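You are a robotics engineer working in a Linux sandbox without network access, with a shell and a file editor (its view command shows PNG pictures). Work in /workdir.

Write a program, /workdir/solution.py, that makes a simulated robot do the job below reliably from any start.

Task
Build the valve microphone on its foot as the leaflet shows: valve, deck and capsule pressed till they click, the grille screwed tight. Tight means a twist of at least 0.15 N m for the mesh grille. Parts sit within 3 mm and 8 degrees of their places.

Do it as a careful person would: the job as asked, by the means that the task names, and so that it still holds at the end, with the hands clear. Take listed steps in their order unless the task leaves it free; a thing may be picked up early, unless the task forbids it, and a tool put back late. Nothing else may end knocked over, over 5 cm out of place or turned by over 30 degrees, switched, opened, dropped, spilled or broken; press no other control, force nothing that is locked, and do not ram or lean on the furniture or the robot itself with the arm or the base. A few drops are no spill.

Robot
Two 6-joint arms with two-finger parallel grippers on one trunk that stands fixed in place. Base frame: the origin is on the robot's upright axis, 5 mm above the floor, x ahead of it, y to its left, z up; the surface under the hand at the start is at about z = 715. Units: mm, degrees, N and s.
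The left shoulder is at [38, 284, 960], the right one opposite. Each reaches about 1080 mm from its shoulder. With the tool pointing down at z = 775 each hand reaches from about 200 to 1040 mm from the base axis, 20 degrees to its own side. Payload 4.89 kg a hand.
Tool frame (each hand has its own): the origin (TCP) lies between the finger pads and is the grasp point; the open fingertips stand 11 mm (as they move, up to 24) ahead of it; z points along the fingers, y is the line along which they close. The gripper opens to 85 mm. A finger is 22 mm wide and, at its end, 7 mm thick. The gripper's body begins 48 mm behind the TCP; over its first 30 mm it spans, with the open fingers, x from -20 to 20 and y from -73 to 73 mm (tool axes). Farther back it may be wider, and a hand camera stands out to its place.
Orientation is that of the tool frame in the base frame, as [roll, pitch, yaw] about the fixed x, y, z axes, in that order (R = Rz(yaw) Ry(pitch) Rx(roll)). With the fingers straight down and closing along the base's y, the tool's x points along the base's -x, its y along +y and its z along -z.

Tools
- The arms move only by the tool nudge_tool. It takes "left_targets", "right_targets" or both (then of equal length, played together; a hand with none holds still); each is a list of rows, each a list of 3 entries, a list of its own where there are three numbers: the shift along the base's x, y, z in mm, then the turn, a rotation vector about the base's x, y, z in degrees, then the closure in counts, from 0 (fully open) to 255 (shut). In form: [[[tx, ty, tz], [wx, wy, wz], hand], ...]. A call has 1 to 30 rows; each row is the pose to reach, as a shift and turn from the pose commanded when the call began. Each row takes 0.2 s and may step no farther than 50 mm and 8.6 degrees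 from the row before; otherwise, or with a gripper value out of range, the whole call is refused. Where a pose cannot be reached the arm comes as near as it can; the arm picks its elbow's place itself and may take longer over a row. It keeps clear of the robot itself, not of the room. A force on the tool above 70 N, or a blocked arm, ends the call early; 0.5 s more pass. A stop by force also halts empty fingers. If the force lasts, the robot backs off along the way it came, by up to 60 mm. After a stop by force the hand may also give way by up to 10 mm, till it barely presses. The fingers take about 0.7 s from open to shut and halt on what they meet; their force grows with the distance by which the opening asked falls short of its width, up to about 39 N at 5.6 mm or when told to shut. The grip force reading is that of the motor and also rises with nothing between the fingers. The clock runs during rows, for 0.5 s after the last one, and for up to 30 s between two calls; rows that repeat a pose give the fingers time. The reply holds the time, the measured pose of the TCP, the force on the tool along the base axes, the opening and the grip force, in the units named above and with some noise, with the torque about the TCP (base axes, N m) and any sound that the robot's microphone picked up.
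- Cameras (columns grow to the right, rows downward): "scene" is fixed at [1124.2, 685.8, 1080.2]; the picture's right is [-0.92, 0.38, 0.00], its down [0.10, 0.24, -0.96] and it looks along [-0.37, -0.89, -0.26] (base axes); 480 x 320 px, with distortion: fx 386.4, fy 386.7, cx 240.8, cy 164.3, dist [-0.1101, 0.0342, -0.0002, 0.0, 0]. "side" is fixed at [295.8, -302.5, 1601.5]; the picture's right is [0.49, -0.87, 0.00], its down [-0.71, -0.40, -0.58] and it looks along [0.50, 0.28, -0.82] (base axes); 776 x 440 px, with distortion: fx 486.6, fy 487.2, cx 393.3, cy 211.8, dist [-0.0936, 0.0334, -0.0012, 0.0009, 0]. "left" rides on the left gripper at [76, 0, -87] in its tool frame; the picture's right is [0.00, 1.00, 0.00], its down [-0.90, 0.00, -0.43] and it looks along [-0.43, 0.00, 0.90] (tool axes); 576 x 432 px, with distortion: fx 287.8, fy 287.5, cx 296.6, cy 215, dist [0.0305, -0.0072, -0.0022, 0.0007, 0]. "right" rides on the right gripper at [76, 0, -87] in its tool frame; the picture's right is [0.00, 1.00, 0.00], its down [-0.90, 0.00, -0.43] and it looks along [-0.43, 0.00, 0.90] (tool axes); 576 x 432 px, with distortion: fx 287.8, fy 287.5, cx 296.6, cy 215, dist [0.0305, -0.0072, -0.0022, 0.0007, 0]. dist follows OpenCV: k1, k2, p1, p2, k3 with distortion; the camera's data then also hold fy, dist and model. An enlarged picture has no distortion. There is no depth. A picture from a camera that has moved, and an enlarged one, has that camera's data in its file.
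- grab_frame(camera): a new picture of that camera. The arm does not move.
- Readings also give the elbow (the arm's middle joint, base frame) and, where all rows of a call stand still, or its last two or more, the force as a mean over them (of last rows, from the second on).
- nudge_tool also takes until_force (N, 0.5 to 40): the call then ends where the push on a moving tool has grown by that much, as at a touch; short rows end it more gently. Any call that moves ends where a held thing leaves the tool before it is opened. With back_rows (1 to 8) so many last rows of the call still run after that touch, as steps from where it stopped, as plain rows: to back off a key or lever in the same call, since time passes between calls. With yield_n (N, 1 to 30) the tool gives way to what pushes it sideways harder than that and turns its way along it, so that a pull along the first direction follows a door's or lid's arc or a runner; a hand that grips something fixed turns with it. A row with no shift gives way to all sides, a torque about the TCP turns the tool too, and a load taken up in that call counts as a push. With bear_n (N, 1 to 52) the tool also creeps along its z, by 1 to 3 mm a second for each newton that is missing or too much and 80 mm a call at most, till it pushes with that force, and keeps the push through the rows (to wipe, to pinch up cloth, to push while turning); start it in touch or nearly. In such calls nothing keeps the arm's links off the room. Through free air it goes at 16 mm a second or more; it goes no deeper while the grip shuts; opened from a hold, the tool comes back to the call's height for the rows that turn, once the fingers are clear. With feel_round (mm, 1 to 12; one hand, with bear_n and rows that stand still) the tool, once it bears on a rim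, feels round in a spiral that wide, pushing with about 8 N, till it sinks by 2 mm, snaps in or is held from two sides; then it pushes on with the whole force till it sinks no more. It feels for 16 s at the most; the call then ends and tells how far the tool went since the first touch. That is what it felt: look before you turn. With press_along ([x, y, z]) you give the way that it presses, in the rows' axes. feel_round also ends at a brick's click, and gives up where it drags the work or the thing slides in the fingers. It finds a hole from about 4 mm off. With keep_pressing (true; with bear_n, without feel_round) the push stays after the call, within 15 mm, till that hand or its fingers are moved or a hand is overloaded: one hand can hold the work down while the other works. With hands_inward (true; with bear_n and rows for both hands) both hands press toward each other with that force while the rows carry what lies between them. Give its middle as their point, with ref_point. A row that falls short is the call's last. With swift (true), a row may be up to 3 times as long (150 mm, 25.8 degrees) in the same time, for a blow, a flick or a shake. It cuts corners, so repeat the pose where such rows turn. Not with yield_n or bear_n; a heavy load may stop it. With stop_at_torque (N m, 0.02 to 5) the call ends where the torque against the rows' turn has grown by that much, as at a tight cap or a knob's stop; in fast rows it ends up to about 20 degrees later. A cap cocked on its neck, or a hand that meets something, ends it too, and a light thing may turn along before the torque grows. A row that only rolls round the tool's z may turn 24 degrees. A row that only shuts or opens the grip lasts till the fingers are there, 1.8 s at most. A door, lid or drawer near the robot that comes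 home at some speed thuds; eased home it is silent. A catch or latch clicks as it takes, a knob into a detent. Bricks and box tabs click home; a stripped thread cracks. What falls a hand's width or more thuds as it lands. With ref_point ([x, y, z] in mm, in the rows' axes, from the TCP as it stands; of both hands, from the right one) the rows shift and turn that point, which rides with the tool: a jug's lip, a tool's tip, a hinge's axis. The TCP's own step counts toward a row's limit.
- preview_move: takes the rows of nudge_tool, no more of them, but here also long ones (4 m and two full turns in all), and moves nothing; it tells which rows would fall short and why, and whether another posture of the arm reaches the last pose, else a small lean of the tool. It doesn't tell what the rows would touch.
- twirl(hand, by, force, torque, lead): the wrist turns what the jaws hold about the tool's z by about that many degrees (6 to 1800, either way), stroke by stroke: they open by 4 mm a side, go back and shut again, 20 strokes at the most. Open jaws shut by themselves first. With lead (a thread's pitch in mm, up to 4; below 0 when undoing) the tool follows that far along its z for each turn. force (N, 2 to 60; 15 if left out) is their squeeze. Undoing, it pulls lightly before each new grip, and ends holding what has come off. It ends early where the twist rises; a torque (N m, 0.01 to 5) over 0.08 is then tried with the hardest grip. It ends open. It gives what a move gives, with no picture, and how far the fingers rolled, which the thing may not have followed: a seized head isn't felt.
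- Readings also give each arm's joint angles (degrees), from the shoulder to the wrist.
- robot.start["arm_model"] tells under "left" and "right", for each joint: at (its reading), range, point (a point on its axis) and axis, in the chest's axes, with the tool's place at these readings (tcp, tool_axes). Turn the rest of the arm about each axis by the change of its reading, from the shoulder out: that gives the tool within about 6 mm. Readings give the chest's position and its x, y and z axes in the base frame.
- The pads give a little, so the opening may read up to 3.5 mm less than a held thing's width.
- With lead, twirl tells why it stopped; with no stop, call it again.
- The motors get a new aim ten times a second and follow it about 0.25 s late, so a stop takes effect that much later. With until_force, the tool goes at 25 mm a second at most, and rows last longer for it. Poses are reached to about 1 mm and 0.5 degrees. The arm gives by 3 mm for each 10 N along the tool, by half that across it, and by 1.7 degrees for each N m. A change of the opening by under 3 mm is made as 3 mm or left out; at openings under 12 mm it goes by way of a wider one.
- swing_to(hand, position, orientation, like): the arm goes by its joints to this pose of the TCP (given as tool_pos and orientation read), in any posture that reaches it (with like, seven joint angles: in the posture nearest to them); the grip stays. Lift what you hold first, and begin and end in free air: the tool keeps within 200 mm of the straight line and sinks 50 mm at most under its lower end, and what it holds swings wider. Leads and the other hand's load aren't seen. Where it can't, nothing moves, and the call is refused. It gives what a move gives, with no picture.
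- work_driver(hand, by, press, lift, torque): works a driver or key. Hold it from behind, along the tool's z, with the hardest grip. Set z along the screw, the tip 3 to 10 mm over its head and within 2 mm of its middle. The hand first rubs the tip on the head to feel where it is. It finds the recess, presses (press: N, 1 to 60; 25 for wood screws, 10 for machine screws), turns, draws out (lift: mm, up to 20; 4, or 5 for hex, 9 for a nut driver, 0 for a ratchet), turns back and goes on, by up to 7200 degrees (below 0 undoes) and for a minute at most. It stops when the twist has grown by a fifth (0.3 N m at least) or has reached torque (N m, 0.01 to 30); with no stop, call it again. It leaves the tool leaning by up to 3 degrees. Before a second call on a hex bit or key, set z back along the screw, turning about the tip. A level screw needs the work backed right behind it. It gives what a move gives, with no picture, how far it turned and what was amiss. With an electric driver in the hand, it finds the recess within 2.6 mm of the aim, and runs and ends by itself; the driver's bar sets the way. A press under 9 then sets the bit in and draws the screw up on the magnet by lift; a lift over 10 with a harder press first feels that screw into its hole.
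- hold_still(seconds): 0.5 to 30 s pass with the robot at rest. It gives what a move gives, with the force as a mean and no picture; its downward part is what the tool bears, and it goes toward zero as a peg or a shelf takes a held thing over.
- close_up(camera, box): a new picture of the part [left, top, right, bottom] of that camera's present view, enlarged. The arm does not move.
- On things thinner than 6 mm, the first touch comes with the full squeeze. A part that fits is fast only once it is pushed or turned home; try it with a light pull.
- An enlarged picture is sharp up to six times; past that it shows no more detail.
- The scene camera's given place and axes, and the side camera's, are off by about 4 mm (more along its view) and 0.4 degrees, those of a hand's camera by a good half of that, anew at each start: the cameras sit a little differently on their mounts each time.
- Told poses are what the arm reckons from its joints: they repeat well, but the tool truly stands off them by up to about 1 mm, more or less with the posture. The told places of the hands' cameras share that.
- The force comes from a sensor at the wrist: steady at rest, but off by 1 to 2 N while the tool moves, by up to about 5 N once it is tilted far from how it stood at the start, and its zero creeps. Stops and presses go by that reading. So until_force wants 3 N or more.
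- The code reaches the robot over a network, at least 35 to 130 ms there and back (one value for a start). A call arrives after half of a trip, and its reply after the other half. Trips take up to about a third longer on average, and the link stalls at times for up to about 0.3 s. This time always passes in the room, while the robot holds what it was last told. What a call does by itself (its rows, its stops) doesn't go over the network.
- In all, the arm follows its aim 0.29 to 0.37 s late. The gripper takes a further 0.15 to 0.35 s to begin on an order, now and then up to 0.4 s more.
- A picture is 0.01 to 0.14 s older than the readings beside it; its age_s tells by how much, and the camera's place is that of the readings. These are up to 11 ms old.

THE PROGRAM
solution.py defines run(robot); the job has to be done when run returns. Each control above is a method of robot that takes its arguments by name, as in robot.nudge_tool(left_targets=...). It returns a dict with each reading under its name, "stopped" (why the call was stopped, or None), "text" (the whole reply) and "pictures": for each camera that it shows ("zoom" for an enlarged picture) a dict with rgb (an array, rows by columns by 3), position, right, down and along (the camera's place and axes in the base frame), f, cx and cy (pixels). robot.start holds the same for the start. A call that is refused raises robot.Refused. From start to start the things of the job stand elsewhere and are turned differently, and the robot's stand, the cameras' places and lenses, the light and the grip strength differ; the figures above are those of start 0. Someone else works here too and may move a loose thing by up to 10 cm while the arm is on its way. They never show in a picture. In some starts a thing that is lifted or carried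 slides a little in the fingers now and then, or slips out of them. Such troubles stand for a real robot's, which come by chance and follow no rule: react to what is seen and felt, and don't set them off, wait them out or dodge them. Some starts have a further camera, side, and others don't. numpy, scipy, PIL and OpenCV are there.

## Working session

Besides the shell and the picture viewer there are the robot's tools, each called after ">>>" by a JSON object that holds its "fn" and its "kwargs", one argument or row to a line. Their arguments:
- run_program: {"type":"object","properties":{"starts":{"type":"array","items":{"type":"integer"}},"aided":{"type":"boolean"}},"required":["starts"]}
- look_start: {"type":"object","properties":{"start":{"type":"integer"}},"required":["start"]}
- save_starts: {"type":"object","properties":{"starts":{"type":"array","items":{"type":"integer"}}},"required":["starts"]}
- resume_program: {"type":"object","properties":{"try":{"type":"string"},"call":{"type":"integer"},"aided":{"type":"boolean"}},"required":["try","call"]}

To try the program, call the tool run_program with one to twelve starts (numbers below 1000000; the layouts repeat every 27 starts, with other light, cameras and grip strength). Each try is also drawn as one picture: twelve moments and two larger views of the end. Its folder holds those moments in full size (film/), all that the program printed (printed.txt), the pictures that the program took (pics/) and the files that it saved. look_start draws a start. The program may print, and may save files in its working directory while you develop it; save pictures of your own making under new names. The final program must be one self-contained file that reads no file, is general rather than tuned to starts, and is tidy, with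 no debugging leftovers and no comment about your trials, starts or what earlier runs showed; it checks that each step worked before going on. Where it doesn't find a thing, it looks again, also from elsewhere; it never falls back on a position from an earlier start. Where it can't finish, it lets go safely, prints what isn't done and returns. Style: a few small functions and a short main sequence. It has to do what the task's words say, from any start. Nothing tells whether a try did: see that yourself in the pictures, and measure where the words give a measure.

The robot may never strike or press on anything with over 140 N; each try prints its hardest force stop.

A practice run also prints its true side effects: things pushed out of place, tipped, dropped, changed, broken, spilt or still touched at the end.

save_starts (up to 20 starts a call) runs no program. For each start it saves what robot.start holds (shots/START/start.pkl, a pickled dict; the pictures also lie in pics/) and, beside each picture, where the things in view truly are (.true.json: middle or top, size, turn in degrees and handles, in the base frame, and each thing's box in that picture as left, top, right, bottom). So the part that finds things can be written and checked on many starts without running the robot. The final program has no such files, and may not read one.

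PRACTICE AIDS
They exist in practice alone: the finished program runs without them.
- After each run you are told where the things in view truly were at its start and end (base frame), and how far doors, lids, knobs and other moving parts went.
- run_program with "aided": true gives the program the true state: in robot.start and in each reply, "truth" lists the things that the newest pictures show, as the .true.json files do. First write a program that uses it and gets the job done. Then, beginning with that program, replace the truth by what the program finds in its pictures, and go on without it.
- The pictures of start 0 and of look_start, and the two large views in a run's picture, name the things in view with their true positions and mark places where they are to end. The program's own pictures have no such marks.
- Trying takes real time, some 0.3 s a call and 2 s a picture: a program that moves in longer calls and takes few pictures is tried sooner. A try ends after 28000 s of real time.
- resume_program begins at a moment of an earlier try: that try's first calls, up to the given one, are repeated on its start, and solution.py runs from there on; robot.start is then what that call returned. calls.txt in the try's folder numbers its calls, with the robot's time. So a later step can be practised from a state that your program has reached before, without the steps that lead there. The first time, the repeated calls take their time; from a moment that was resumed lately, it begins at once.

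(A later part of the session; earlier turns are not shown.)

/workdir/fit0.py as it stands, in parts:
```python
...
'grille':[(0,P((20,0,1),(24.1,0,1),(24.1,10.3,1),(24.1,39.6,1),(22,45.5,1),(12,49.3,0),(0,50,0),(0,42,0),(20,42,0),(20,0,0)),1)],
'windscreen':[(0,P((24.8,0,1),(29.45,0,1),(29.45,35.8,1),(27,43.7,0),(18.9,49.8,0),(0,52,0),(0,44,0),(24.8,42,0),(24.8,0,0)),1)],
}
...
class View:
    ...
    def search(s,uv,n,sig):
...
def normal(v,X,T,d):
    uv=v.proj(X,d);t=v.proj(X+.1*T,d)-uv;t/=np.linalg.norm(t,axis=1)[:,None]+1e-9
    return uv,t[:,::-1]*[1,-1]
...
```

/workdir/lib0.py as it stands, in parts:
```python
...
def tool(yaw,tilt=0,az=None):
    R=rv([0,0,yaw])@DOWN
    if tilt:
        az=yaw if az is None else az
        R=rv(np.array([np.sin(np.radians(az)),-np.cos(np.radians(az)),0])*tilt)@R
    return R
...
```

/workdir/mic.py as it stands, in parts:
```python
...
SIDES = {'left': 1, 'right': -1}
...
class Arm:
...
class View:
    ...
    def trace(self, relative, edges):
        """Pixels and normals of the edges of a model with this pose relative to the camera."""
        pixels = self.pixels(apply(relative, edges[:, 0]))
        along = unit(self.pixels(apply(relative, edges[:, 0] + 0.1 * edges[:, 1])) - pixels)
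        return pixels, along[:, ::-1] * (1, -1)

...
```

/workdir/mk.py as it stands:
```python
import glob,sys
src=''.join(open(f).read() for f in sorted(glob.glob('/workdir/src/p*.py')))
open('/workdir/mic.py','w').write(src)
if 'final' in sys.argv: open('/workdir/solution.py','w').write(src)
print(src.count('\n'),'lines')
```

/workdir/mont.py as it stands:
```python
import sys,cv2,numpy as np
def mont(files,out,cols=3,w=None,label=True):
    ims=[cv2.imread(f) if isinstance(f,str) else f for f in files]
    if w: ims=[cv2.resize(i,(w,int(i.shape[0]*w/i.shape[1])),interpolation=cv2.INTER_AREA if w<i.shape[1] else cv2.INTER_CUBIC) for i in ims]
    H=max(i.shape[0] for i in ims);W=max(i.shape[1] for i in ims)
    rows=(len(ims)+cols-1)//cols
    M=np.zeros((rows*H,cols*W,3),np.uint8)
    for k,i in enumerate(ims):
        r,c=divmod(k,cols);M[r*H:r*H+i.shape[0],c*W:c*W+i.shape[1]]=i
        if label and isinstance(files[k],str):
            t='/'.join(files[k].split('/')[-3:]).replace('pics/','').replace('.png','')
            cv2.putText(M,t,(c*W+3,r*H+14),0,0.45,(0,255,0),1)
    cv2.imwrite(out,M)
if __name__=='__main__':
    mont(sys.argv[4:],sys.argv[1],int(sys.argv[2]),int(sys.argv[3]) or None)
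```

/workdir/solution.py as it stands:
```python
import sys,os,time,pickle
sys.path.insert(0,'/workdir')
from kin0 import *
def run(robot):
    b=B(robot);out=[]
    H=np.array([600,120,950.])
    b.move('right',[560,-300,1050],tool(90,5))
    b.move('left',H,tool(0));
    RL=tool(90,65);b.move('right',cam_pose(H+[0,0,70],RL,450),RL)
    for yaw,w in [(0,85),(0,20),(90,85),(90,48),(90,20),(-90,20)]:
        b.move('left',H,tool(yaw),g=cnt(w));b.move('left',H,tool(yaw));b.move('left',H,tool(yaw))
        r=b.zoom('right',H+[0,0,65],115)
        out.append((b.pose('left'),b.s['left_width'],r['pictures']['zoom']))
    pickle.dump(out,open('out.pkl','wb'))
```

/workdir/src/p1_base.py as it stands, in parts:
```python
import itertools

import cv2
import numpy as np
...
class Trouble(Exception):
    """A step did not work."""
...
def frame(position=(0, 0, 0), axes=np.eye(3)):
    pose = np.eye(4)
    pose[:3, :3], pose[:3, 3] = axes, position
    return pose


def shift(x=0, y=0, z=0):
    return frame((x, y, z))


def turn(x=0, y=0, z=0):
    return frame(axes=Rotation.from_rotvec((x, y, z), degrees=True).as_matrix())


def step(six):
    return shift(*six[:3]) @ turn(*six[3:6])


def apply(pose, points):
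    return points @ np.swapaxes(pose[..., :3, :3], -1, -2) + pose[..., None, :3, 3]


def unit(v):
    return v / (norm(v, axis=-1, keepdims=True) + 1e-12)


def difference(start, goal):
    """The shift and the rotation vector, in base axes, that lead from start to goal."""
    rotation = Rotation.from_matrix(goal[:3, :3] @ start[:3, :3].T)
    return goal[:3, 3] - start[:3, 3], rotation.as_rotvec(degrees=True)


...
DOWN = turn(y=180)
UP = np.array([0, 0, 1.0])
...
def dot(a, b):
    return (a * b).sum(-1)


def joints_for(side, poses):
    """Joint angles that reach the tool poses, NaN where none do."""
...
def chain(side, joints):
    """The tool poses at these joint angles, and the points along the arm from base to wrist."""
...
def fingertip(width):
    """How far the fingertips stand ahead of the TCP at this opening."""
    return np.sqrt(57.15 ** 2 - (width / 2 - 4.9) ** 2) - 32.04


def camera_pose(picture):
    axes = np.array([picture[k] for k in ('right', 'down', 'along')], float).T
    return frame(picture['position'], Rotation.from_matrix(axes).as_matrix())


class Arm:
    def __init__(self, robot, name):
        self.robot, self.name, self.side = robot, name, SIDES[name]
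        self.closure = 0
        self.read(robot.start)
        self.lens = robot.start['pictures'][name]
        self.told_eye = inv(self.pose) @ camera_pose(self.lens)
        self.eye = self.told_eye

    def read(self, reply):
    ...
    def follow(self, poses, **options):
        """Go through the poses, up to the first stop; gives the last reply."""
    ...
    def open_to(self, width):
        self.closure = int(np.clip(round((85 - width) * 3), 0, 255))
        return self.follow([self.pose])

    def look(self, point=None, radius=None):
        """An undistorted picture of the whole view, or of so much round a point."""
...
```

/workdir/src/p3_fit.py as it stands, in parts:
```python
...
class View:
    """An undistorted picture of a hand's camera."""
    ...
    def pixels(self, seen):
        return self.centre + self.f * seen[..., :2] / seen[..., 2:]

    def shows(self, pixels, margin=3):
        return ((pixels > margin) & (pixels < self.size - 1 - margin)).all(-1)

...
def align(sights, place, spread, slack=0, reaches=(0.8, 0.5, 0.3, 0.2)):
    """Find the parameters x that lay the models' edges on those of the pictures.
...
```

```bash
cd /workdir && python3 - <<'E'
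import re
s=open('src/p1_base.py').read()
s=s.replace("""        self.told_eye = inv(self.pose) @ camera_pose(self.lens)
        self.eye = self.told_eye
""","""        self.eye = self.told_eye = inv(self.steady_pose()) @ camera_pose(self.lens)

    def steady_pose(self):
        \"\"\"The tool's pose as a mean of several readings.\"\"\"
        poses = []
        for _ in range(5):
            self.read(self.robot.hold_still(seconds=0.5))
            poses.append(self.pose)
        poses = np.array(poses)
        return frame(poses[:, :3, 3].mean(0), Rotation.from_matrix(poses[:, :3, :3]).mean().as_matrix())
""")
s=s.replace("import itertools\n\n","import functools\nimport itertools\n\n")
open('src/p1_base.py','w').write(s)
E
cat > src/p2_shapes.py <<'E'


# ---------------------------------------------------------------- the parts' shapes

# Each part is a few turned bodies at nominal size, upright as it is built in: (x of the body's axis,
# whether it is opaque, profile). A profile lists (radius, height, 1 for a sharp edge).
RODS = (15.2, -15.2)
BODIES = {
    'foot': [(0, True, [(0, 0, 0), (57.9, 0, 1), (57.9, 10.85, 1), (14, 17, 0), (11.5, 17, 0), (11.5, 38, 0),
                        (24, 38, 1), (24, 44.06, 1), (20.18, 44.06, 1), (20.18, 49.33, 1), (12.59, 49.33, 1),
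                        (12.59, 56.96, 1), (11.17, 56.96, 1), (11.17, 49.33, 1), (0, 49.33, 0)]),
             *[(x, True, [(0, 49, 0), (2.11, 49, 0), (2.11, 133.02, 1), (1.29, 134.1, 1), (0, 134.1, 0)])
               for x in RODS]],
    'can': [(0, True, [(0, 0, 0), (9.6, 0, 1), (10.54, 1.1, 1), (10.54, 21.5, 1), (9.6, 22.6, 1), (6.91, 22.6, 1),
                       (0, 22.6, 0)])],
    'card': [(0, True, [(0, 0, 0), (19.67, 0, 1), (19.67, 2.82, 1), (11.8, 2.82, 1), (11.8, 13.89, 1),
                        (9.11, 13.89, 1), (9.11, 2.82, 1), (0, 2.82, 0)]),
             *[(x, False, [(2.65, 2.82, 1)]) for x in RODS]],
    'valve': [(0, True, [(0, 0, 0), (8, 0, 0), (8.93, 1.1, 1), (8.93, 12.1, 1), (5.44, 12.1, 0), (5.44, 35, 0),
                         (7.78, 35, 0), (7.78, 37.45, 1), (0, 37.45, 0)]),
              (0, False, [(0, 13, 0), (8.9, 13, 0), (8.9, 37, 0), (7, 42, 0), (0, 44.8, 0)])],
    'deck': [(0, True, [(0, 0, 0), (19.75, 0, 1), (19.75, 9.73, 1), (19.75, 17.65, 1), (5.18, 17.65, 1),
                        (5.18, 9.73, 1), (0, 9.73, 0)]),
             *[(x, False, [(2.5, 0, 1)]) for x in RODS]],
    'capsule': [(0, True, [(0, 0, 0), (3.9, 0, 1), (4.95, 1.1, 1), (4.95, 7.4, 1), (14.95, 7.4, 1),
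                           (14.95, 18.15, 1), (13.97, 19.3, 1), (11.34, 19.3, 1), (0, 19.3, 0)])],
    'ring': [(0, True, [(20.6, 0, 1), (24.2, 0, 1), (24.2, 9.8, 1), (20.6, 9.8, 1), (20.6, 0, 0)])],
    'tube': [(0, True, [(20.6, 0, 1), (24, 0, 1), (24, 83.5, 1), (20.6, 83.5, 1), (20.6, 0, 0)])],
    'grille': [(0, True, [(20, 0, 1), (24.28, 0, 1), (24.28, 10.2, 1), (24.28, 39.7, 1), (21.95, 45.4, 1),
                          (12, 49.6, 0), (0, 50, 0), (0, 42, 0), (20, 42, 0), (20, 0, 0)])],
    'foam': [(0, True, [(24.8, 0, 1), (29.47, 0, 1), (29.47, 35.8, 1), (27, 43.8, 0), (18.9, 49.8, 0), (0, 52, 0),
                        (0, 44, 0), (24.8, 42, 0), (24.8, 0, 0)])],
    'holder': [(0, True, [(6, 0, 0), (12, 0, 1), (12, 9.5, 1), (6, 9.5, 1), (6, 0, 0)])],
}


class Lathe:
    """One turned body."""

    def __init__(self, x, opaque, profile, size):
        self.x, self.opaque, self.profile = x * size, opaque, np.array(profile) * (size, size, 1)
        corners = (self.profile[:, :2] + (0, 100)) * 4
        section = cv2.fillPoly(np.zeros((1400, 680), np.uint8), [np.round(corners * 8).astype(np.int32)], 1, shift=3)
        self.field = (cv2.distanceTransform(1 - section, cv2.DIST_L2, 5)
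                      - cv2.distanceTransform(section, cv2.DIST_L2, 5) + section) / 4

    def distance(self, points):
        """From the surface, below zero inside; about 100 for all that is far away."""
        row = np.clip(points[..., 2] * 4 + 400.5, 0, 1399).astype(int)
        column = np.minimum(np.hypot(points[..., 0] - self.x, points[..., 1]) * 4 + 0.5, 679).astype(int)
        return self.field[row, column]

    def outline(self, eye):
        """Points and directions along the sharp edges, and along the contour as seen from eye."""
        rows = []
        for r, z, sharp in self.profile:
            if sharp:
                n = int(np.clip(4 * r, 20, 80))
                rows += [(r, z, a, 0, 0, 1) for a in np.arange(n) * 2 * np.pi / n]
        distance, bearing = np.hypot(eye[0] - self.x, eye[1]), np.arctan2(eye[1], eye[0] - self.x)
        for (r, z, _), (dr, dz, _) in zip(self.profile, np.diff(self.profile, axis=0)):
            if dz > 1.5 and abs(r + dr / dz * (eye[2] - z)) < distance:
                aside = np.arccos((r + dr / dz * (eye[2] - z)) / distance)
                n = int(np.clip(dz / 1.5, 2, 30))
                rows += [(r + k * dr, z + k * dz, bearing + a, dr, dz, 0)
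                         for a in (aside, -aside) for k in (np.arange(n) + 0.5) / n]
        r, z, a, dr, dz, around = np.reshape(rows, (-1, 6)).T
        cos, sin = np.cos(a), np.sin(a)
        return np.stack([np.c_[self.x + r * cos, r * sin, z],
                         unit(np.c_[dr * cos - around * sin, dr * sin + around * cos, dz])], 1)


class Part:
    """A thing of the job: its shape, and its pose (under its middle, z along its axis) once that is known."""

    def __init__(self, name, size, pose=None):
        self.name, self.size, self.pose = name, size, pose
        self.bodies = [Lathe(*body, size) for body in BODIES[name]]
        corners = np.vstack([body.profile[:, :2] for body in self.bodies])
        self.radius, self.height = corners.max(0)
        self.reach = np.hypot(self.radius, self.height / 2)
        self.rim = np.array([(r * np.cos(a), r * np.sin(a), z) for r, z in self.bodies[0].profile[:, :2] if r
                             for a in np.arange(16) * np.pi / 8])

    @property
    def middle(self):
        return self.pose[:3, 3] + self.pose[:3, 2] * self.height / 2

    def distance(self, points):
        local = apply(inv(self.pose), points)
        return np.min([body.distance(local) for body in self.bodies], 0)

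    def hides(self, points, eye):
        """Which points the part hides from eye; both are given in its own frame."""
        way = unit(eye - points)
        nearest = dot(UP * self.height / 2 - points, way)
        depth = np.linspace(np.maximum(nearest - self.reach, 0.7), np.maximum(nearest + self.reach, 0.7), 80)
        ray = points + depth[..., None] * way
        return np.any([(body.distance(ray) < -0.2).any(0) for body in self.bodies if body.opaque], 0)

    def edges(self, eye):
        """The edges that show from eye, both in the part's own frame."""
        edges = np.vstack([body.outline(eye) for body in self.bodies])
        return edges[~self.hides(edges[:, 0], eye)]


def pad_edges(side):
    """Edges of a fully open finger's pad that its camera sees, in the tool frame."""
    lines = np.array([[(-10.69, 42.5, 6), (-10.69, 42.5, -22)], [(-6, 42.5, 11), (6, 42.5, 11)],
                      [(9.7, 44, 9.72), (9.7, 49, 9.72)], [(10.69, 49.42, 6), (10.69, 49.42, -24)],
                      [(10.69, 44.38, 6), (10.69, 44.38, -24)], [(10.69, 44.5, -25.89), (10.69, 49, -25.89)]])
    return np.array([(a + k * (b - a), unit(b - a)) for a, b in lines * (1, side, 1) for k in np.linspace(0, 1, 14)])


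@functools.lru_cache(maxsize=None)
def hand_balls(width):
    """The hand at this opening as balls (x, y, z, radius) in the tool frame."""
    half, tip = width / 2, fingertip(width)
    knuckle = 54 + width / 8
    bars = [(7.5, (half + 3.5, tip - 3.5), (half + 3.5, tip - 34), 3.5),
            (5.5, (half + 6, tip - 11), (half + 6, tip - 36), 5.7),
            (8, (half + 10, tip - 42), (half + 10, tip - 42), 7.5),
            (14, (half + 7, tip - 46), (13, -72), 6.5),
            (5, (half + 16, tip - 45), (knuckle, -52), 10.5),
            (5, (knuckle, -52), (knuckle - 5, -78), 11),
            (5, (knuckle - 5, -78), (30, -80), 11),
            (14, (3, -55), (14, -55), 7)]
    balls = [(x, side * y, z, r) for wide, a, b, r in bars for side in (1, -1)
             for x in np.linspace(-wide, wide, int(2 * wide / r / 1.3) + 2)
             for y, z in np.linspace(a, b, int(norm(np.subtract(a, b)) / r / 1.1) + 1)]
    body = [(0, 0, -80, 26), (0, 0, -103, 40), (0, 0, -130, 44), (45, 0, -118, 12), (60, 0, -110, 12)]
    camera = [(x, y, z, 14) for x, z in ((73, -100), (86, -94)) for y in (-4, 4)]
    return np.array(balls + body + camera)
E
cat >> src/p3_fit.py <<'E'


def visible_edges(part, view, hiders=(), width=None):
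    """The part's edges that neither the hiders nor the view's own fingers, at this opening, hide."""
    eye = view.pose[:3, 3:].T
    edges = part.edges(apply(inv(part.pose), eye)[0])
    points = apply(part.pose, edges[:, 0])
    shown = view.shows(view.pixels(apply(inv(view.pose), points)), -20)
    for other in hiders:
        if other is not part:
            shown &= ~other.hides(apply(inv(other.pose), points), apply(inv(other.pose), eye)[0])
    if width is not None:
        balls = hand_balls(round(width))[:-9]
        centres, way = apply(view.tool, balls[:, :3]) - eye, unit(points - eye)
        along = np.minimum(way @ centres.T, norm(points - eye, axis=1)[:, None])
        shown &= (dot(centres, centres) - 2 * along * (way @ centres.T) + along ** 2 > balls[:, 3] ** 2).all(1)
    return edges[shown]


def locate(part, views, spread, axes=np.eye(3), slack=0, hiders=(), width=None):
    """Correct the part's pose from the views; spread tells how far it may shift along and turn about the axes.

    Gives the share of its edges that the pictures bear out.
    """
    pivot, start = frame(part.middle, axes), part.pose
    sights = [(view, visible_edges(part, view, hiders, width)) for view in views]
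    sights = [sight for sight in sights if len(sight[1]) > 10]
    if not sights:
        return 0
    cameras, rest = np.array([inv(view.pose) @ pivot for view, _ in sights]), inv(pivot) @ start
    x, found = align(sights, lambda x: cameras @ (step(x) @ rest), spread, slack)
    part.pose = pivot @ step(x) @ rest
    return found.mean()


def calibrate_by_pads(arm):
    """Find how the hand's camera truly sits, from the open fingers' pads."""
    arm.open_to(85)
    arm.pad_sights = [(arm.look(apply(arm.pose, np.array([[0, 46 * side, -8]]))[0], 27), pad_edges(side))
                      for side in (1, -1)]
    x, found = align(arm.pad_sights, lambda x: [inv(arm.told_eye @ step(x))] * 2, [2, 2, 2, 0.25, 0.25, 0.25], 7)
    arm.eye = arm.told_eye @ step(x)
    return found.mean()


def calibrate_on_foot(arm, foot, views):
    """Fit the camera's mount, the foot's pose and the parts' size to views from several sides."""
    sights = [(view, visible_edges(foot, view, width=85)) for view in views] + arm.pad_sights
    tools = np.array([inv(view.tool) @ foot.pose for view in views])

    def place(x):
        eye = inv(arm.eye @ step(x[:6]))
        return [*(eye @ tools @ step(x[6:12]) @ np.diag([1 + x[12] / 100] * 3 + [1])), eye, eye]
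    x, found = align(sights, place, [1, 1, 1, 0.3, 0.3, 0.3, 3, 3, 3, 0.1, 0.1, 3, 2], reaches=(1.5, 1, 0.6, 0.4, 0.3, 0.3))
    arm.eye = arm.eye @ step(x[:6])
    return Part('foot', foot.size * (1 + x[12] / 100), foot.pose @ step(x[6:12])), found.mean()
E
cat > src/p5_plan.py <<'E'


# ---------------------------------------------------------------- keeping clear

ARM_RADII = (62, 58, 56, 46, 46, 46, 45)


def robot_balls(side, joints, width, load=None):
    """Centres and radii of the balls that make up an arm, with the points of a load in its tool frame."""
    poses, points = chain(side, joints)
    hand = hand_balls(round(width))
    if load is not None:
        hand = np.vstack([hand, np.c_[load, np.zeros(len(load))]])
    centres, radii = [apply(poses, hand[:, :3])], [hand[:, 3]]
    for k, n in enumerate((2, 10, 4, 11, 4, 3, 4)):
        share = np.linspace(0, 1, n)[:, None]
        centres.append(points[..., k, None, :] * (1 - share) + points[..., k + 1, None, :] * share)
        radii.append(np.full(n, ARM_RADII[k]))
    return np.concatenate(centres, -2), np.concatenate(radii)


class World:
    """What is known of the bench: its height, the board, the parts and whatever else stands there."""

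    def __init__(self, arms):
        self.arms, self.parts, self.table, self.board, self.clutter = arms, {}, 740, None, None

    def floor(self, points):
        """Distance from the table top and the board."""
        height = points[..., 2] - self.table
        if self.board is None:
            return height
        pose, half = self.board
        beyond = norm(np.maximum(abs(apply(inv(pose), points)[..., :2]) - half, 0), axis=-1)
        above = points[..., 2] - pose[2, 3]
        return np.minimum(height, np.where(above > 0, np.hypot(beyond, above), np.where(beyond > 0, beyond, above)))

    def clearance(self, arm, joints, width, load=None, ignore=()):
        """The least distance from the arm at these joint angles to anything else."""
        reachable = ~np.isnan(joints).any(-1)
        centres, radii = robot_balls(arm.side, joints[reachable], width, load)
        distance = self.floor(centres)
        if self.clutter:
            distance = np.minimum(distance, self.clutter.distance(centres))
        for part in self.parts.values():
            if part.pose is not None and part not in ignore:
                near = norm(centres - part.middle, axis=-1) < part.reach + radii + 30
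                distance[near] = np.minimum(distance[near], part.distance(centres[near]))
        for other in self.arms:
            if other is not arm:
                large = radii > 20
                theirs, sizes = robot_balls(other.side, other.joints, 85)
                gaps = norm(centres[:, large, None] - theirs[sizes > 10], axis=-1) - sizes[sizes > 10] - 50
                distance[:, large] = np.minimum(distance[:, large], gaps.min(-1))
        result = np.full(reachable.shape, -99.0)
        result[reachable] = (distance - radii).min(-1)
        return result


def joint_line(start, goal):
    return np.linspace(start, goal, int(abs(goal - start) @ (1, 1, 0.7, 0.4, 0.4, 0.2) / 2) + 2)


def route(world, arm, goal, load=None, ignore=()):
    """Joint angles along a clear way to the goal pose."""
    start, end = joints_for(arm.side, arm.pose), joints_for(arm.side, goal)
    start = arm.joints if np.isnan(start).any() else start
    if np.isnan(end).any():
        raise Trouble('a pose is out of reach')
    margins = world.clearance(arm, np.array([start, end]), arm.width, load, ignore) - 1

    def clear(way):
        travelled = np.linspace(0, len(way) * 4, len(way))
        wanted = np.minimum(20, np.minimum(margins[0] + travelled / 3, margins[1] + travelled[::-1] / 3))
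        return (world.clearance(arm, way, arm.width, load, ignore) > wanted).all()
    random = np.random.default_rng(0)
    for k in range(200):
        rise = min(40 * k, 200)
        detours = [shift(*random.normal(size=3) * (k > 5) * min(3 * k, 120)) @ shift(z=rise) @ pose
                   for pose in (arm.pose, goal)]
        corners = [start, *(q for q in joints_for(arm.side, np.array(detours)) if k and not np.isnan(q).any()), end]
        way = np.vstack([joint_line(a, b) for a, b in zip(corners, corners[1:])])
        if clear(way):
            return way
    raise Trouble('no clear way for the %s arm' % arm.name)


def travel(world, arm, goal, load=None, ignore=()):
    """Take the tool to the goal through free air; gives the last reply."""
    way = route(world, arm, goal, load, ignore)
    fine = chain(arm.side, np.vstack([np.linspace(a, b, 4)[1:] for a, b in zip(way, way[1:])]))[0]
    rows = [arm.pose]
    for pose, following in zip(fine, fine[1:]):
        move, rotation = difference(rows[-1], following)
        if norm(move) > 42 or norm(rotation) > 8:
            rows.append(pose)
    return arm.follow(rows[1:] + [goal])


# ---------------------------------------------------------------- grasps

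# For each part: the radius that the pads hold, and the heights on it down to which they may reach.
HOLDS = {'can': (10.54, (9.5, 14.8)), 'card': (11.8, (4.2,)), 'valve': (8.93, (18,)), 'deck': (19.75, (2.5,)),
         'capsule': (14.95, (8.6,)), 'ring': (24.2, (1.4,)), 'tube': (24, (55, 30)), 'grille': (24.28, (14,)),
         'foam': (29.47, (14,))}


def grasp(part, low, bearing, tilt):
    """The tool's pose in the part's frame, with the pads' lowest point at height low."""
    tip = fingertip(2 * HOLDS[part.name][0] * part.size)
    corner = -7.5 * np.clip(tilt / 30, -1, 1)
    depth = 3.5 + 6 * np.clip((abs(tilt) - 50) / 40, 0, 1)
    return shift(z=low * part.size + 3.5) @ turn(z=bearing) @ DOWN @ turn(y=-tilt) @ shift(-corner, 0, depth - tip)
E
python3 mk.py && python3 - <<'E'
from mic import *
import time
import matplotlib
E
python3 - <<'E'
import sys;sys.path.insert(0,'/workdir')
from mic import *
from mont import mont
import pickle
o=pickle.load(open('/workdir/runs/009_start2/out.pkl','rb'));ims=[]
for (p,R),w,pic in o:
    v=View(pic,np.eye(4),camera_pose(pic));B=hand_balls(round(w));S=apply(inv(v.pose)@frame(p,R),B[:,:3]);uv=v.pixels(S)
    im=(np.sqrt(pic['rgb'][...,::-1]/255)*255).astype('u1').copy();m=np.zeros(im.shape[:2],'u1')
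    for q,r,z in zip(uv,B[:,3],S[:,2]): cv2.circle(m,(int(q[0]),int(q[1])),int(round(r*v.f/z)),1,-1)
    im[cv2.morphologyEx(m,cv2.MORPH_GRADIENT,np.ones((2,2)))>0]=(0,255,0);ims.append(im)
mont(ims,'/workdir/v/a.png',3);print(len(B))
p=Part('ring',1)
for t in(0,45,-45,90):
    G=grasp(p,1.4,0,t);B=hand_balls(48);c=apply(G,B[:,:3]);print(t,(c[:,2]-B[:,3]).min().round(1),apply(G,np.array([[76,0,-87.]])).round(),G[:3,3].round(1))
E
```

```text
578 lines
255
0 1.3 [[-76.   0. 110.]] [-0.   0.  23.2]
45 -9.3 [[-133.    0.   20.]] [-18.2   0.   12.5]
-45 -9.3 [[ 26.   0. 128.]] [18.2  0.  12.5]
90 -102.6 [[-99.   0. -79.]] [-12.3   0.   -2.6]Traceback (most recent call last):
  File "<stdin>", line 3, in <module>
ModuleNotFoundError: No module named 'matplotlib'
```

View /workdir/v/a.png

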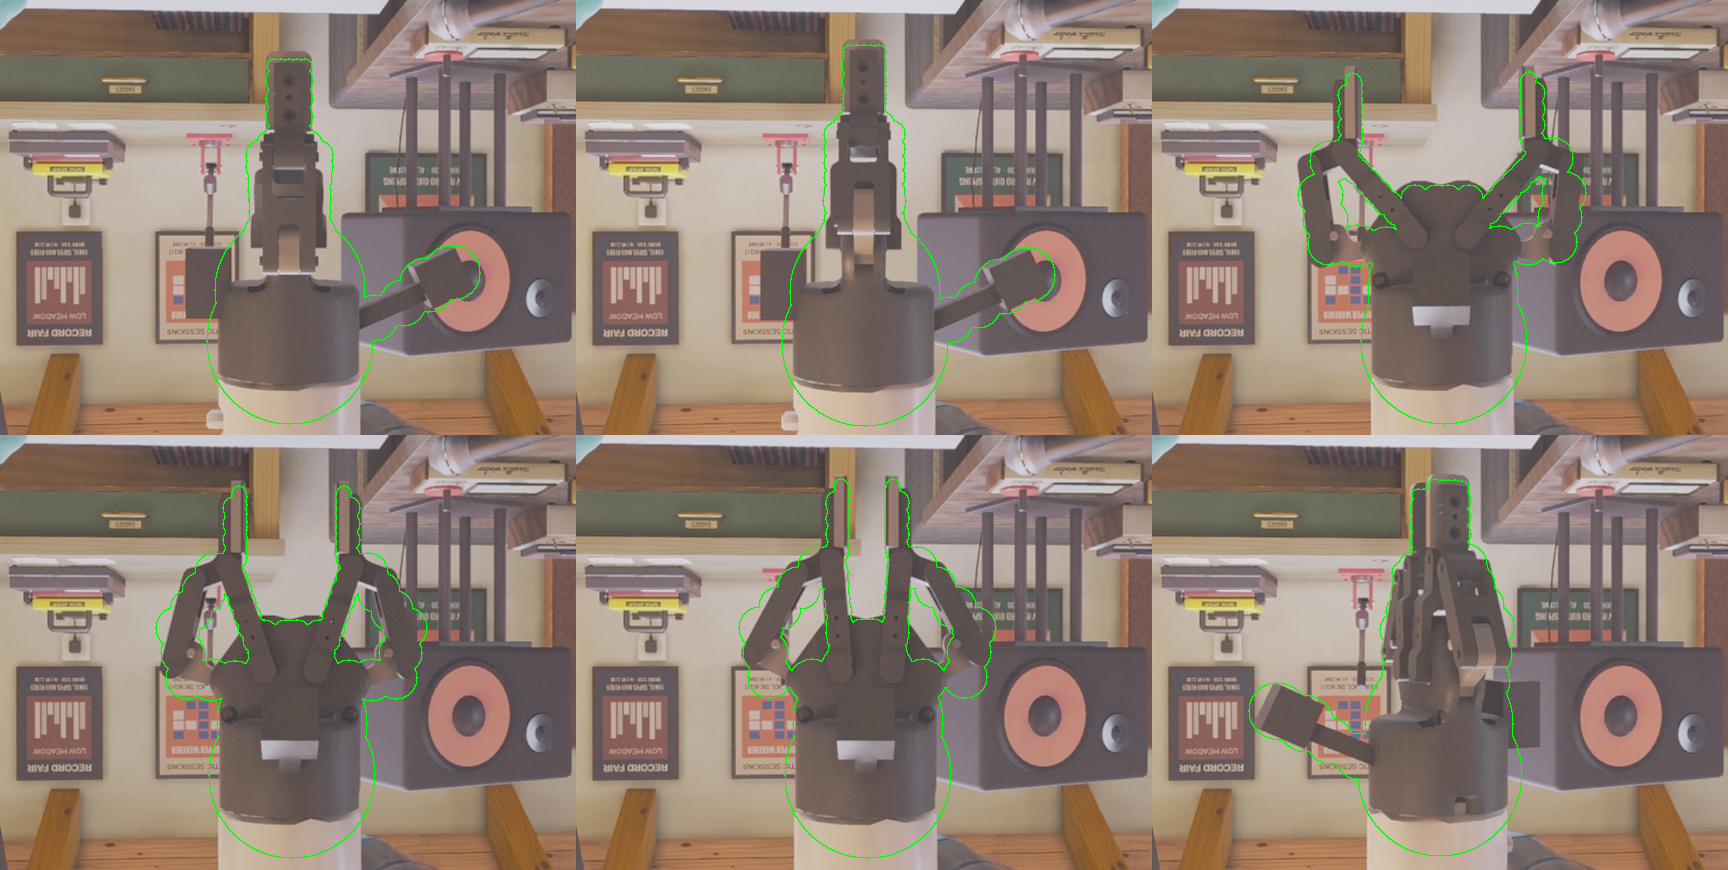

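```bash
cd /workdir && sed -i 's/corner = -7.5 \* np.clip/corner = 7.5 * np.clip/' src/p5_plan.py && python3 mk.py && cat > dev.py <<'E'
import os,re,pickle,glob,json,numpy as np,cv2
import mic
from mic import *
np.set_printoptions(suppress=True,linewidth=200,precision=2)
def start_no(): return int(re.search(r'start(\d+)',os.getcwd()).group(1))
def short(n): return {'windscreen':'foam'}.get(n.split()[-1],n.split()[-1])
def truth_of(s):
    th={}
    for f in glob.glob(f'/workdir/shots/{s}/pics/*.true.json'):
        for t in json.load(open(f))['things']: th[short(t['name'])]=t
    f=f'/workdir/runs/008_start{s}/out.pkl'
    if os.path.exists(f):
        for k,t in pickle.load(open(f,'rb'))[0].items(): th.setdefault(short(k),t)
    return th
N=[0]
def show(view,parts,tag,hiders=(),width=None):
    im=(np.sqrt(view.rgb[...,::-1]/255)*255).astype('u1').copy()
    for p in parts:
        e=visible_edges(p,view,hiders,width)
        if len(e)==0: continue
        uv,n=view.trace(inv(view.pose)@p.pose,e)
        for q in uv: cv2.circle(im,tuple(np.round(q*16).astype(int).clip(-9999,99999).tolist()),10,(0,255,0),-1,cv2.LINE_AA,4)
    cv2.putText(im,tag,(3,14),0,.5,(0,255,255),1)
    os.makedirs('dbg',exist_ok=True);N[0]+=1;cv2.imwrite(f'dbg/{N[0]:03d}_{tag.split()[0]}.jpg',im)
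def aim(arm,point,axes,distance):
    "tool pose with these axes whose camera looks at point"
    return frame(point-axes[:3,:3]@(arm.eye[:3,3]+distance*arm.eye[:3,2]),axes[:3,:3])
E
cat > ex1.py <<'E'
from dev import *
SEAT={'can':(49.33,57),'card':(71.9,134.1),'valve':(74.7,85.8),'deck':(128,134.1),'capsule':(138.3,145.7),'ring':(44.06,145.7),'tube':(53.86,145.7),'grille':(137.4,146),'foam':(147,182)}
def say(arm,r,tag):
    t=r['text'];extra=[l for l in t.split('\n') if not re.match(r'(time|left_|right_|chest)',l)]
    print(f"   {tag}: t={r['time']} z={arm.pose[2,3]:.2f} F={arm.force} M={arm.torque} w={arm.width} stopped={r['stopped']} {extra}",flush=True)
def ok(r):
    if r['stopped']: raise Trouble(r['stopped'])
def plan(world,arm,part,seat,keyed):
    best=None;w=2*HOLDS[part.name][0]*part.size;B=np.arange(0,360,15)
    for low in HOLDS[part.name][1]:
      for tilt in (0,15,-15,30,-30,42,-45,-60,-75,-90):
        G=np.array([grasp(part,low,b,tilt) for b in B]);sc=[]
        for P,o,ways in((part.pose,14,(lambda T:T,lambda T:T@shift(z=-50),lambda T:shift(z=50)@T)),(seat,8,(lambda T:T,lambda T:T@shift(z=-30),lambda T:T@shift(z=-70),lambda T:shift(z=30)@T,lambda T:shift(z=100)@T))):
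            q=joints_for(arm.side,np.array([f(P@G) for f in ways]))
            c=np.minimum(world.clearance(arm,q,w+o,ignore=[part]).min(0),world.clearance(arm,q[:1],w,ignore=[part])[0])
            sc.append(np.where(c>0.3,np.nan_to_num(abs(q[0,:,5]))/30-np.minimum(c,6),1e3))
        C=sc[0][:,None]+sc[1][None]+abs(tilt)/5
        if keyed: C=C+1e3*((B[:,None]-B[None])%180!=0)
        i,j=np.unravel_index(C.argmin(),C.shape)
        if best is None or C[i,j]<best[0]: best=C[i,j],G[i],B[j]-B[i],(low,tilt,B[i],B[j])
    print(part.name,'plan',best[0],best[3])
    if best[0]>500: raise Trouble('no plan')
    return best[1],seat@turn(z=best[2]),w
def setup(robot,name='left'):
    T=truth_of(start_no());arms=[Arm(robot,h) for h in SIDES];world=World(arms);arm=[a for a in arms if a.name==name][0]
    print('pads',calibrate_by_pads(arm),difference(arm.told_eye,arm.eye))
    other=[a for a in arms if a is not arm][0];ok(other.move(frame([450,other.side*330,1080])@DOWN))
    f=T['foot'];foot=Part('foot',f['size'][0]/116,frame(f['centre'][:2]+[f['foot_top_z'][0]])@turn(z=f['yaw']))
    world.table=foot.pose[2,3]-12;world.parts['foot']=foot;views=[]
    for yaw in(-100,-30,30,100):
        ok(travel(world,arm,aim(arm,foot.middle,turn(z=yaw)@DOWN,290)));views.append(arm.look(foot.middle,85))
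    print(locate(foot,views,[3,3,3,.1,.1,2],slack=5))
    for k in range(2):
        foot,found=calibrate_on_foot(arm,foot,views)
        for v in views: v.pose=v.tool@arm.eye
        print('foot',found,foot.size,foot.pose[:3,3],difference(arm.told_eye,arm.eye))
    for v in views: show(v,[foot],'foot')
    world.parts['foot']=foot;world.table=foot.pose[2,3]-12;world.board=(foot.pose@shift(y=25),np.array([215,123]))
    for n in SEAT:
        p=Part(n,foot.size);t=T[n];p.pose=frame(t['centre'])@turn(z=t['yaw'])@turn(x=t['tilt'])@shift(z=-p.height/2);world.parts[n]=p
    return world,arm,other
def pick(world,arm,part,seat):
    G,seat,w=plan(world,arm,part,seat,part.name in('card','deck'))
    arm.open_to(w+14);ok(travel(world,arm,part.pose@G@shift(z=-60)))
    v=arm.look(part.middle,part.reach+8);p0=part.pose
    print('  pre',locate(part,[v],[3,3,1,.3,.3,2],slack=4,width=arm.width),difference(p0,part.pose));show(v,[part],part.name+'_pre',width=arm.width)
    ok(arm.move(part.pose@G@shift(z=-15)));ok(arm.move(part.pose@G,mm=5,until_force=6))
    say(arm,arm.open_to(0 if part.name!='foam' else w-8),'grip');held=inv(arm.pose)@part.pose
    ok(arm.move(shift(z=50)@arm.pose));return held,seat,w
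def inhand(arm,part,held,tag):
    part.pose=arm.pose@held;v=arm.look(part.middle,part.reach+6);part.pose=arm.pose@held
    s=locate(part,[v],[2,.5,2,1,3,3],axes=arm.pose[:3,:3],slack=2.5,width=arm.width);h=inv(arm.pose)@part.pose
    print('  inhand',s,difference(held,h));show(v,[part],part.name+tag,width=arm.width);return h
def above(world,arm,part,held,seat,built):
    foot=world.parts['foot'];s=foot.size;rel=inv(foot.pose)@seat;z0=SEAT[part.name][0];top=max(p.pose[2,3]+p.height for p in built)-seat[2,3]
    ok(travel(world,arm,seat@shift(z=top+15)@inv(held),load=apply(held,part.rim),ignore=[part]))
    for k,dz in enumerate((top+15,(SEAT[part.name][1]-z0)*s+3)):
        if k: ok(arm.move(foot.pose@rel@shift(z=dz)@inv(held),mm=10,until_force=5))
        held=inhand(arm,part,held,'_held')
        v=arm.look(foot.pose[:3,3]+UP*50,75);part.pose=arm.pose@held;p0=foot.pose
        print('  foot',locate(foot,[v],[1,1,.7,.05,.05,1],slack=2,hiders=built+[part],width=arm.width),difference(p0,foot.pose))
        for p in built[1:]: p.pose=foot.pose@inv(p0)@p.pose
        show(v,built+[part],part.name+'_foot',built+[part],arm.width)
        ok(arm.move(foot.pose@rel@shift(z=dz)@inv(held)))
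    return held,foot.pose@rel
def run(robot):
    world,arm,other=setup(robot);foot=world.parts['foot'];built=[foot];s=foot.size
    for n in SEAT:
        part=world.parts[n];held,seat,w=pick(world,arm,part,foot.pose@shift(z=SEAT[n][0]*s))
        held=inhand(arm,part,held,'_lift')
        held,seat=above(world,arm,part,held,seat,built)
        def depth(): return ((arm.pose@held)[:3,3]-foot.pose[:3,3])[2]/s,((arm.pose@held)[:2,3]-foot.pose[:2,3])
        say(arm,arm.read(robot.hold_still(seconds=.5)),'hover')
        r=arm.move(seat@shift(z=-6)@inv(held),mm=3,until_force=4);say(arm,r,'touch %.2f %s'%depth())
        if n in('valve','deck','capsule','foam'):
            for k in range(14 if n!='foam' else 4):
                r=arm.move(shift(z=-1.2)@arm.pose);say(arm,r,'push %.2f %s'%depth())
                if r['stopped'] or arm.force[2]>38: break
            if arm.force[2]>6: say(arm,arm.move(shift(z=(arm.force[2]-3)*.3)@arm.pose),'relax')
        if n=='grille':
            for k in range(3):
                r=arm.read(robot.twirl(hand=arm.name,by=720,force=25,torque=0.2,lead=1));say(arm,r,'twirl %.2f %s'%depth())
                if 'twist' in r['text']: break
            arm.closure=int((85-arm.width)*3)
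        part.pose=seat
        say(arm,arm.open_to(w+8),'open');ok(arm.move(arm.pose@shift(z=-50)));ok(arm.move(shift(z=40)@arm.pose));built.append(part)
        v=arm.look(part.middle,part.reach+15);p0=part.pose
        print('  seated',locate(part,[v],[.3,.3,4,.3,.3,.5],slack=4,hiders=built,width=arm.width),(inv(foot.pose)@part.pose)[:3,3]/s);show(v,[part],n+'_seated',built,arm.width)
E
cat > solution.py <<'E'
import sys
sys.path.insert(0,'/workdir')
from ex1 import run
E
python3 -c "
from dev import *
for s in (7,15): print({k:(t['centre'],t.get('tilt')) for k,t in truth_of(s).items()})"
```

```text
578 lines
{'can': ([757.0, 416.0, 731.0], 0), 'card': ([937.0, 546.0, 727.0], 0), 'ring': ([639.0, 235.0, 734.0], 24), 'tube': ([766.0, 122.0, 774.0], 0), 'foam': ([856.0, 158.0, 758.0], 0), 'valve': ([901.0, 371.0, 755.0], 0), 'deck': ([1038.0, 304.0, 741.0], 0), 'capsule': ([950.0, 129.0, 729.0], 0), 'grille': ([654.0, 98.0, 745.0], 0), 'duster': ([753.0, -67.0, 737.0], None), 'lead': ([864.0, -258.0, 1130.0], 90), 'foot': (array([828.73, 290.74, 797.  ]), None)}
{'can': ([958.0, 145.0, 733.0], 0), 'card': ([1062.0, 258.0, 729.0], 0), 'ring': ([630.0, 281.0, 716.0], 0), 'tube': ([808.0, 107.0, 763.0], 0), 'foam': ([690.0, -8.0, 736.0], 0), 'valve': ([913.0, 306.0, 744.0], 0), 'deck': ([785.0, 369.0, 720.0], 0), 'capsule': ([770.0, 296.0, 732.0], 0), 'grille': ([610.0, 114.0, 736.0], 0), 'duster': ([735.0, -125.0, 729.0], None), 'lead': ([832.0, -322.0, 1121.0], 90), 'foot': (array([836.63, 229.63, 788.  ]), None)}
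```

```bash
cd /workdir && python3 -c "
from dev import *
for s in (7,15): print(truth_of(s)['foot'])
for s in (19,13,10,0): print(s,{k:(t['centre'],t.get('tilt')) for k,t in truth_of(s).items()})
SH,C=pickle.load(open('cal2.pkl','rb'))[:2];print(C)
"; ls runs/008_start7; grep -n -i "foot" runs/008_start7/*.txt | head
```

```text
{'name': 'foot', 'centre': array([828.73, 290.74, 797.  ]), 'size': [120, 120, 130], 'yaw': -132.0, 'foot_top_z': [np.float64(732.0), np.float64(862.0)]}
{'name': 'foot', 'centre': array([836.63, 229.63, 788.  ]), 'size': [120, 120, 130], 'yaw': -135.0, 'foot_top_z': [np.float64(723.0), np.float64(853.0)]}
19 {'can': ([999.0, 49.0, 736.0], 0), 'card': ([992.0, 118.0, 730.0], 31), 'ring': ([604.0, -100.0, 727.0], 22), 'tube': ([665.0, -37.0, 768.0], 0), 'foam': ([792.0, -172.0, 751.0], 0), 'valve': ([871.0, 70.0, 748.0], 0), 'deck': ([763.0, 117.0, 729.0], 20), 'capsule': ([898.0, -125.0, 735.0], 0), 'grille': ([647.0, -196.0, 744.0], 15), 'duster': ([750.0, -379.0, 731.0], None), 'foot': ([805.0, -14.0, 793.0], 0), 'board': ([826.0, -30.0, 719.0], 0), 'lead': ([873.0, -562.0, 1123.0], 90)}
13 {'can': ([858.0, 97.0, 730.0], 0), 'card': ([970.0, -69.0, 738.0], 0), 'ring': ([611.0, -159.0, 736.0], 0), 'tube': ([589.0, -281.0, 761.0], 0), 'foam': ([755.0, -256.0, 757.0], 0), 'valve': ([865.0, -47.0, 753.0], 0), 'deck': ([932.0, 48.0, 736.0], 25), 'capsule': ([861.0, 12.0, 741.0], 0), 'grille': ([652.0, -244.0, 756.0], 0), 'duster': ([677.0, -467.0, 737.0], None), 'foot': ([789.0, -117.0, 797.0], 0), 'lead': ([768.0, -667.0, 1130.0], 90), 'board': ([806.0, -134.0, 726.0], 0)}
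10 {'can': ([970.0, -45.0, 724.0], 0), 'card': ([960.0, 30.0, 720.0], 0), 'ring': ([549.0, -179.0, 730.0], 0), 'tube': ([649.0, -283.0, 768.0], 0), 'foam': ([763.0, -223.0, 751.0], 0), 'valve': ([798.0, 1.0, 748.0], 0), 'deck': ([778.0, 174.0, 722.0], 0), 'capsule': ([678.0, 26.0, 723.0], 36), 'grille': ([658.0, -182.0, 750.0], 0), 'duster': ([657.0, -441.0, 730.0], None), 'lead': ([771.0, -629.0, 1123.0], 90), 'foot': ([729.0, -79.0, 793.0], 0), 'leaflet': ([1028.0, -286.0, 845.0], 0), 'board': ([748.0, -96.0, 719.0], 0), 'holder': ([875.0, -65.0, 730.0], 0)}
0 {'can': ([974.0, 111.0, 727.0], 0), 'card': ([714.0, 28.0, 723.0], 0), 'ring': ([582.0, -246.0, 721.0], 0), 'tube': ([667.0, -282.0, 760.0], 0), 'foam': ([829.0, -211.0, 755.0], 0), 'valve': ([884.0, 16.0, 751.0], 0), 'deck': ([877.0, 109.0, 736.0], 0), 'capsule': ([996.0, 10.0, 737.0], 0), 'grille': ([641.0, -57.0, 747.0], 14), 'lead': ([828.0, -610.0, 1125.0], 90), 'duster': ([724.0, -417.0, 733.0], None), 'foot': ([813.0, -59.0, 799.0], 0)}
{2: (array([ 0.66, -0.6 , -0.1 , -0.11,  0.11, -0.2 ]), np.float64(0.9431482940789193), {'foot': [array([766.97, 225.21, 729.5 ]), array([[-0.06,  1.  ,  0.  ],
       [-1.  , -0.06,  0.  ],
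       [ 0.  ,  0.  ,  1.  ]])], 'valve': [array([773.6 , 329.97, 729.16]), array([[-0.07,  1.  ,  0.  ],
       [-1.  , -0.07,  0.  ],
       [ 0.  ,  0.  ,  1.  ]])], 'deck': [array([636.95, 278.49, 717.75]), array([[ 0.75,  0.66,  0.  ],
       [-0.66,  0.75,  0.  ],
       [ 0.  ,  0.  ,  1.  ]])], 'capsule': [array([954.25, 306.66, 718.26]), array([[-0.86,  0.52,  0.  ],
       [-0.52, -0.86,  0.  ],
       [ 0.  ,  0.  ,  1.  ]])], 'tube': [array([797.41, -21.06, 717.67]), array([[ 0.16,  0.99,  0.  ],
       [-0.99,  0.16,  0.  ],
       [ 0.  ,  0.  ,  1.  ]])], 'grille': [array([713.19, -21.62, 718.08]), array([[ 0.03,  1.  ,  0.  ],
       [-1.  ,  0.03,  0.  ],
       [ 0.  ,  0.  ,  1.  ]])], 'windscreen': [array([869.64, 133.76, 729.84]), array([[-0.07,  1.  ,  0.  ],
       [-1.  , -0.07,  0.  ],
       [ 0.  ,  0.  ,  1.  ]])]}), 7: (array([ 1.71, -3.55,  0.38,  0.3 , -0.13,  0.08]), np.float64(1.0158986624780768), {'foot': [array([828.62, 291.36, 732.68]), array([[-0.67,  0.75,  0.  ],
       [-0.75, -0.67,  0.  ],
       [ 0.  ,  0.  ,  1.  ]])], 'can': [array([756.97, 416.96, 718.74]), array([[-0.91,  0.41,  0.  ],
       [-0.41, -0.91,  0.  ],
       [ 0.  ,  0.  ,  1.  ]])], 'card': [array([936.87, 546.88, 719.45]), array([[ 0.68,  0.73,  0.  ],
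       [-0.73,  0.68,  0.  ],
       [ 0.  ,  0.  ,  1.  ]])], 'valve': [array([900.4 , 372.15, 730.92]), array([[-0.67,  0.74,  0.  ],
       [-0.74, -0.67,  0.  ],
       [ 0.  ,  0.  ,  1.  ]])], 'deck': [array([1037.35,  305.48,  731.35]), array([[ 0.14, -0.99,  0.  ],
       [ 0.99,  0.14,  0.  ],
       [ 0.  ,  0.  ,  1.  ]])], 'capsule': [array([949.56, 130.7 , 719.31]), array([[-0.36,  0.93,  0.  ],
       [-0.93, -0.36,  0.  ],
       [ 0.  ,  0.  ,  1.  ]])], 'tube': [array([765.35, 123.78, 731.25]), array([[-0.93, -0.36,  0.  ],
       [ 0.36, -0.93,  0.  ],
       [ 0.  ,  0.  ,  1.  ]])], 'grille': [array([653.51,  99.23, 719.58]), array([[-1.  , -0.07,  0.  ],
       [ 0.07, -1.  ,  0.  ],
       [ 0.  ,  0.  ,  1.  ]])], 'windscreen': [array([855.27, 159.32, 731.19]), array([[-0.67,  0.74,  0.  ],
       [-0.74, -0.67,  0.  ],
       [ 0.  ,  0.  ,  1.  ]])]}), 15: (array([ 2.11,  1.16, -2.33, -0.03, -0.05,  0.21]), np.float64(0.9634665994444145), {'foot': [array([836.44, 230.65, 722.98]), array([[-0.71,  0.7 ,  0.  ],
       [-0.7 , -0.71,  0.  ],
       [ 0.  ,  0.  ,  1.  ]])], 'can': [array([958.01, 145.91, 722.34]), array([[ 0.03,  1.  ,  0.  ],
       [-1.  ,  0.03,  0.  ],
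       [ 0.  ,  0.  ,  1.  ]])], 'card': [array([1062.76,  258.94,  723.44]), array([[-0.96,  0.27,  0.  ],
       [-0.27, -0.96,  0.  ],
       [ 0.  ,  0.  ,  1.  ]])], 'valve': [array([913.61, 306.67, 722.76]), array([[-0.71,  0.71,  0.  ],
       [-0.71, -0.71,  0.  ],
       [ 0.  ,  0.  ,  1.  ]])], 'deck': [array([785.78, 369.06, 712.07]), array([[-0.56, -0.83,  0.  ],
       [ 0.83, -0.56,  0.  ],
       [ 0.  ,  0.  ,  1.  ]])], 'capsule': [array([770.42, 296.34, 723.54]), array([[ 0.83, -0.56,  0.  ],
       [ 0.56,  0.83,  0.  ],
       [ 0.  ,  0.  ,  1.  ]])], 'ring': [array([630.53, 280.85, 711.6 ]), array([[ 0.54,  0.84,  0.  ],
       [-0.84,  0.54,  0.  ],
       [ 0.  ,  0.  ,  1.  ]])], 'tube': [array([808.6 , 108.  , 722.95]), array([[ 0.92,  0.39,  0.  ],
       [-0.39,  0.92,  0.  ],
       [ 0.  ,  0.  ,  1.  ]])], 'grille': [array([611.18, 114.75, 711.85]), array([[ 0.48, -0.87,  0.  ],
       [ 0.87,  0.48,  0.  ],
       [ 0.  ,  0.  ,  1.  ]])], 'windscreen': [array([691.26,  -7.7 , 711.38]), array([[-0.77,  0.64,  0.  ],
       [-0.64, -0.77,  0.  ],
       [ 0.  ,  0.  ,  1.  ]])]})}
calls.txt
film
film.png
out.pkl
pics
printed.txt
solution.py
```

```bash
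cd /workdir && python3 - <<'E'
s=open('dev.py').read()
s=s.replace("    return th\nN=","""    if s in(7,15): th['foot']['centre']=list(th['foot']['centre']);th['foot']['size']=[{7:118,15:112}[s]]
    return th
N=""")
open('dev.py','w').write(s)
E
echo ok
```

```text
ok
```

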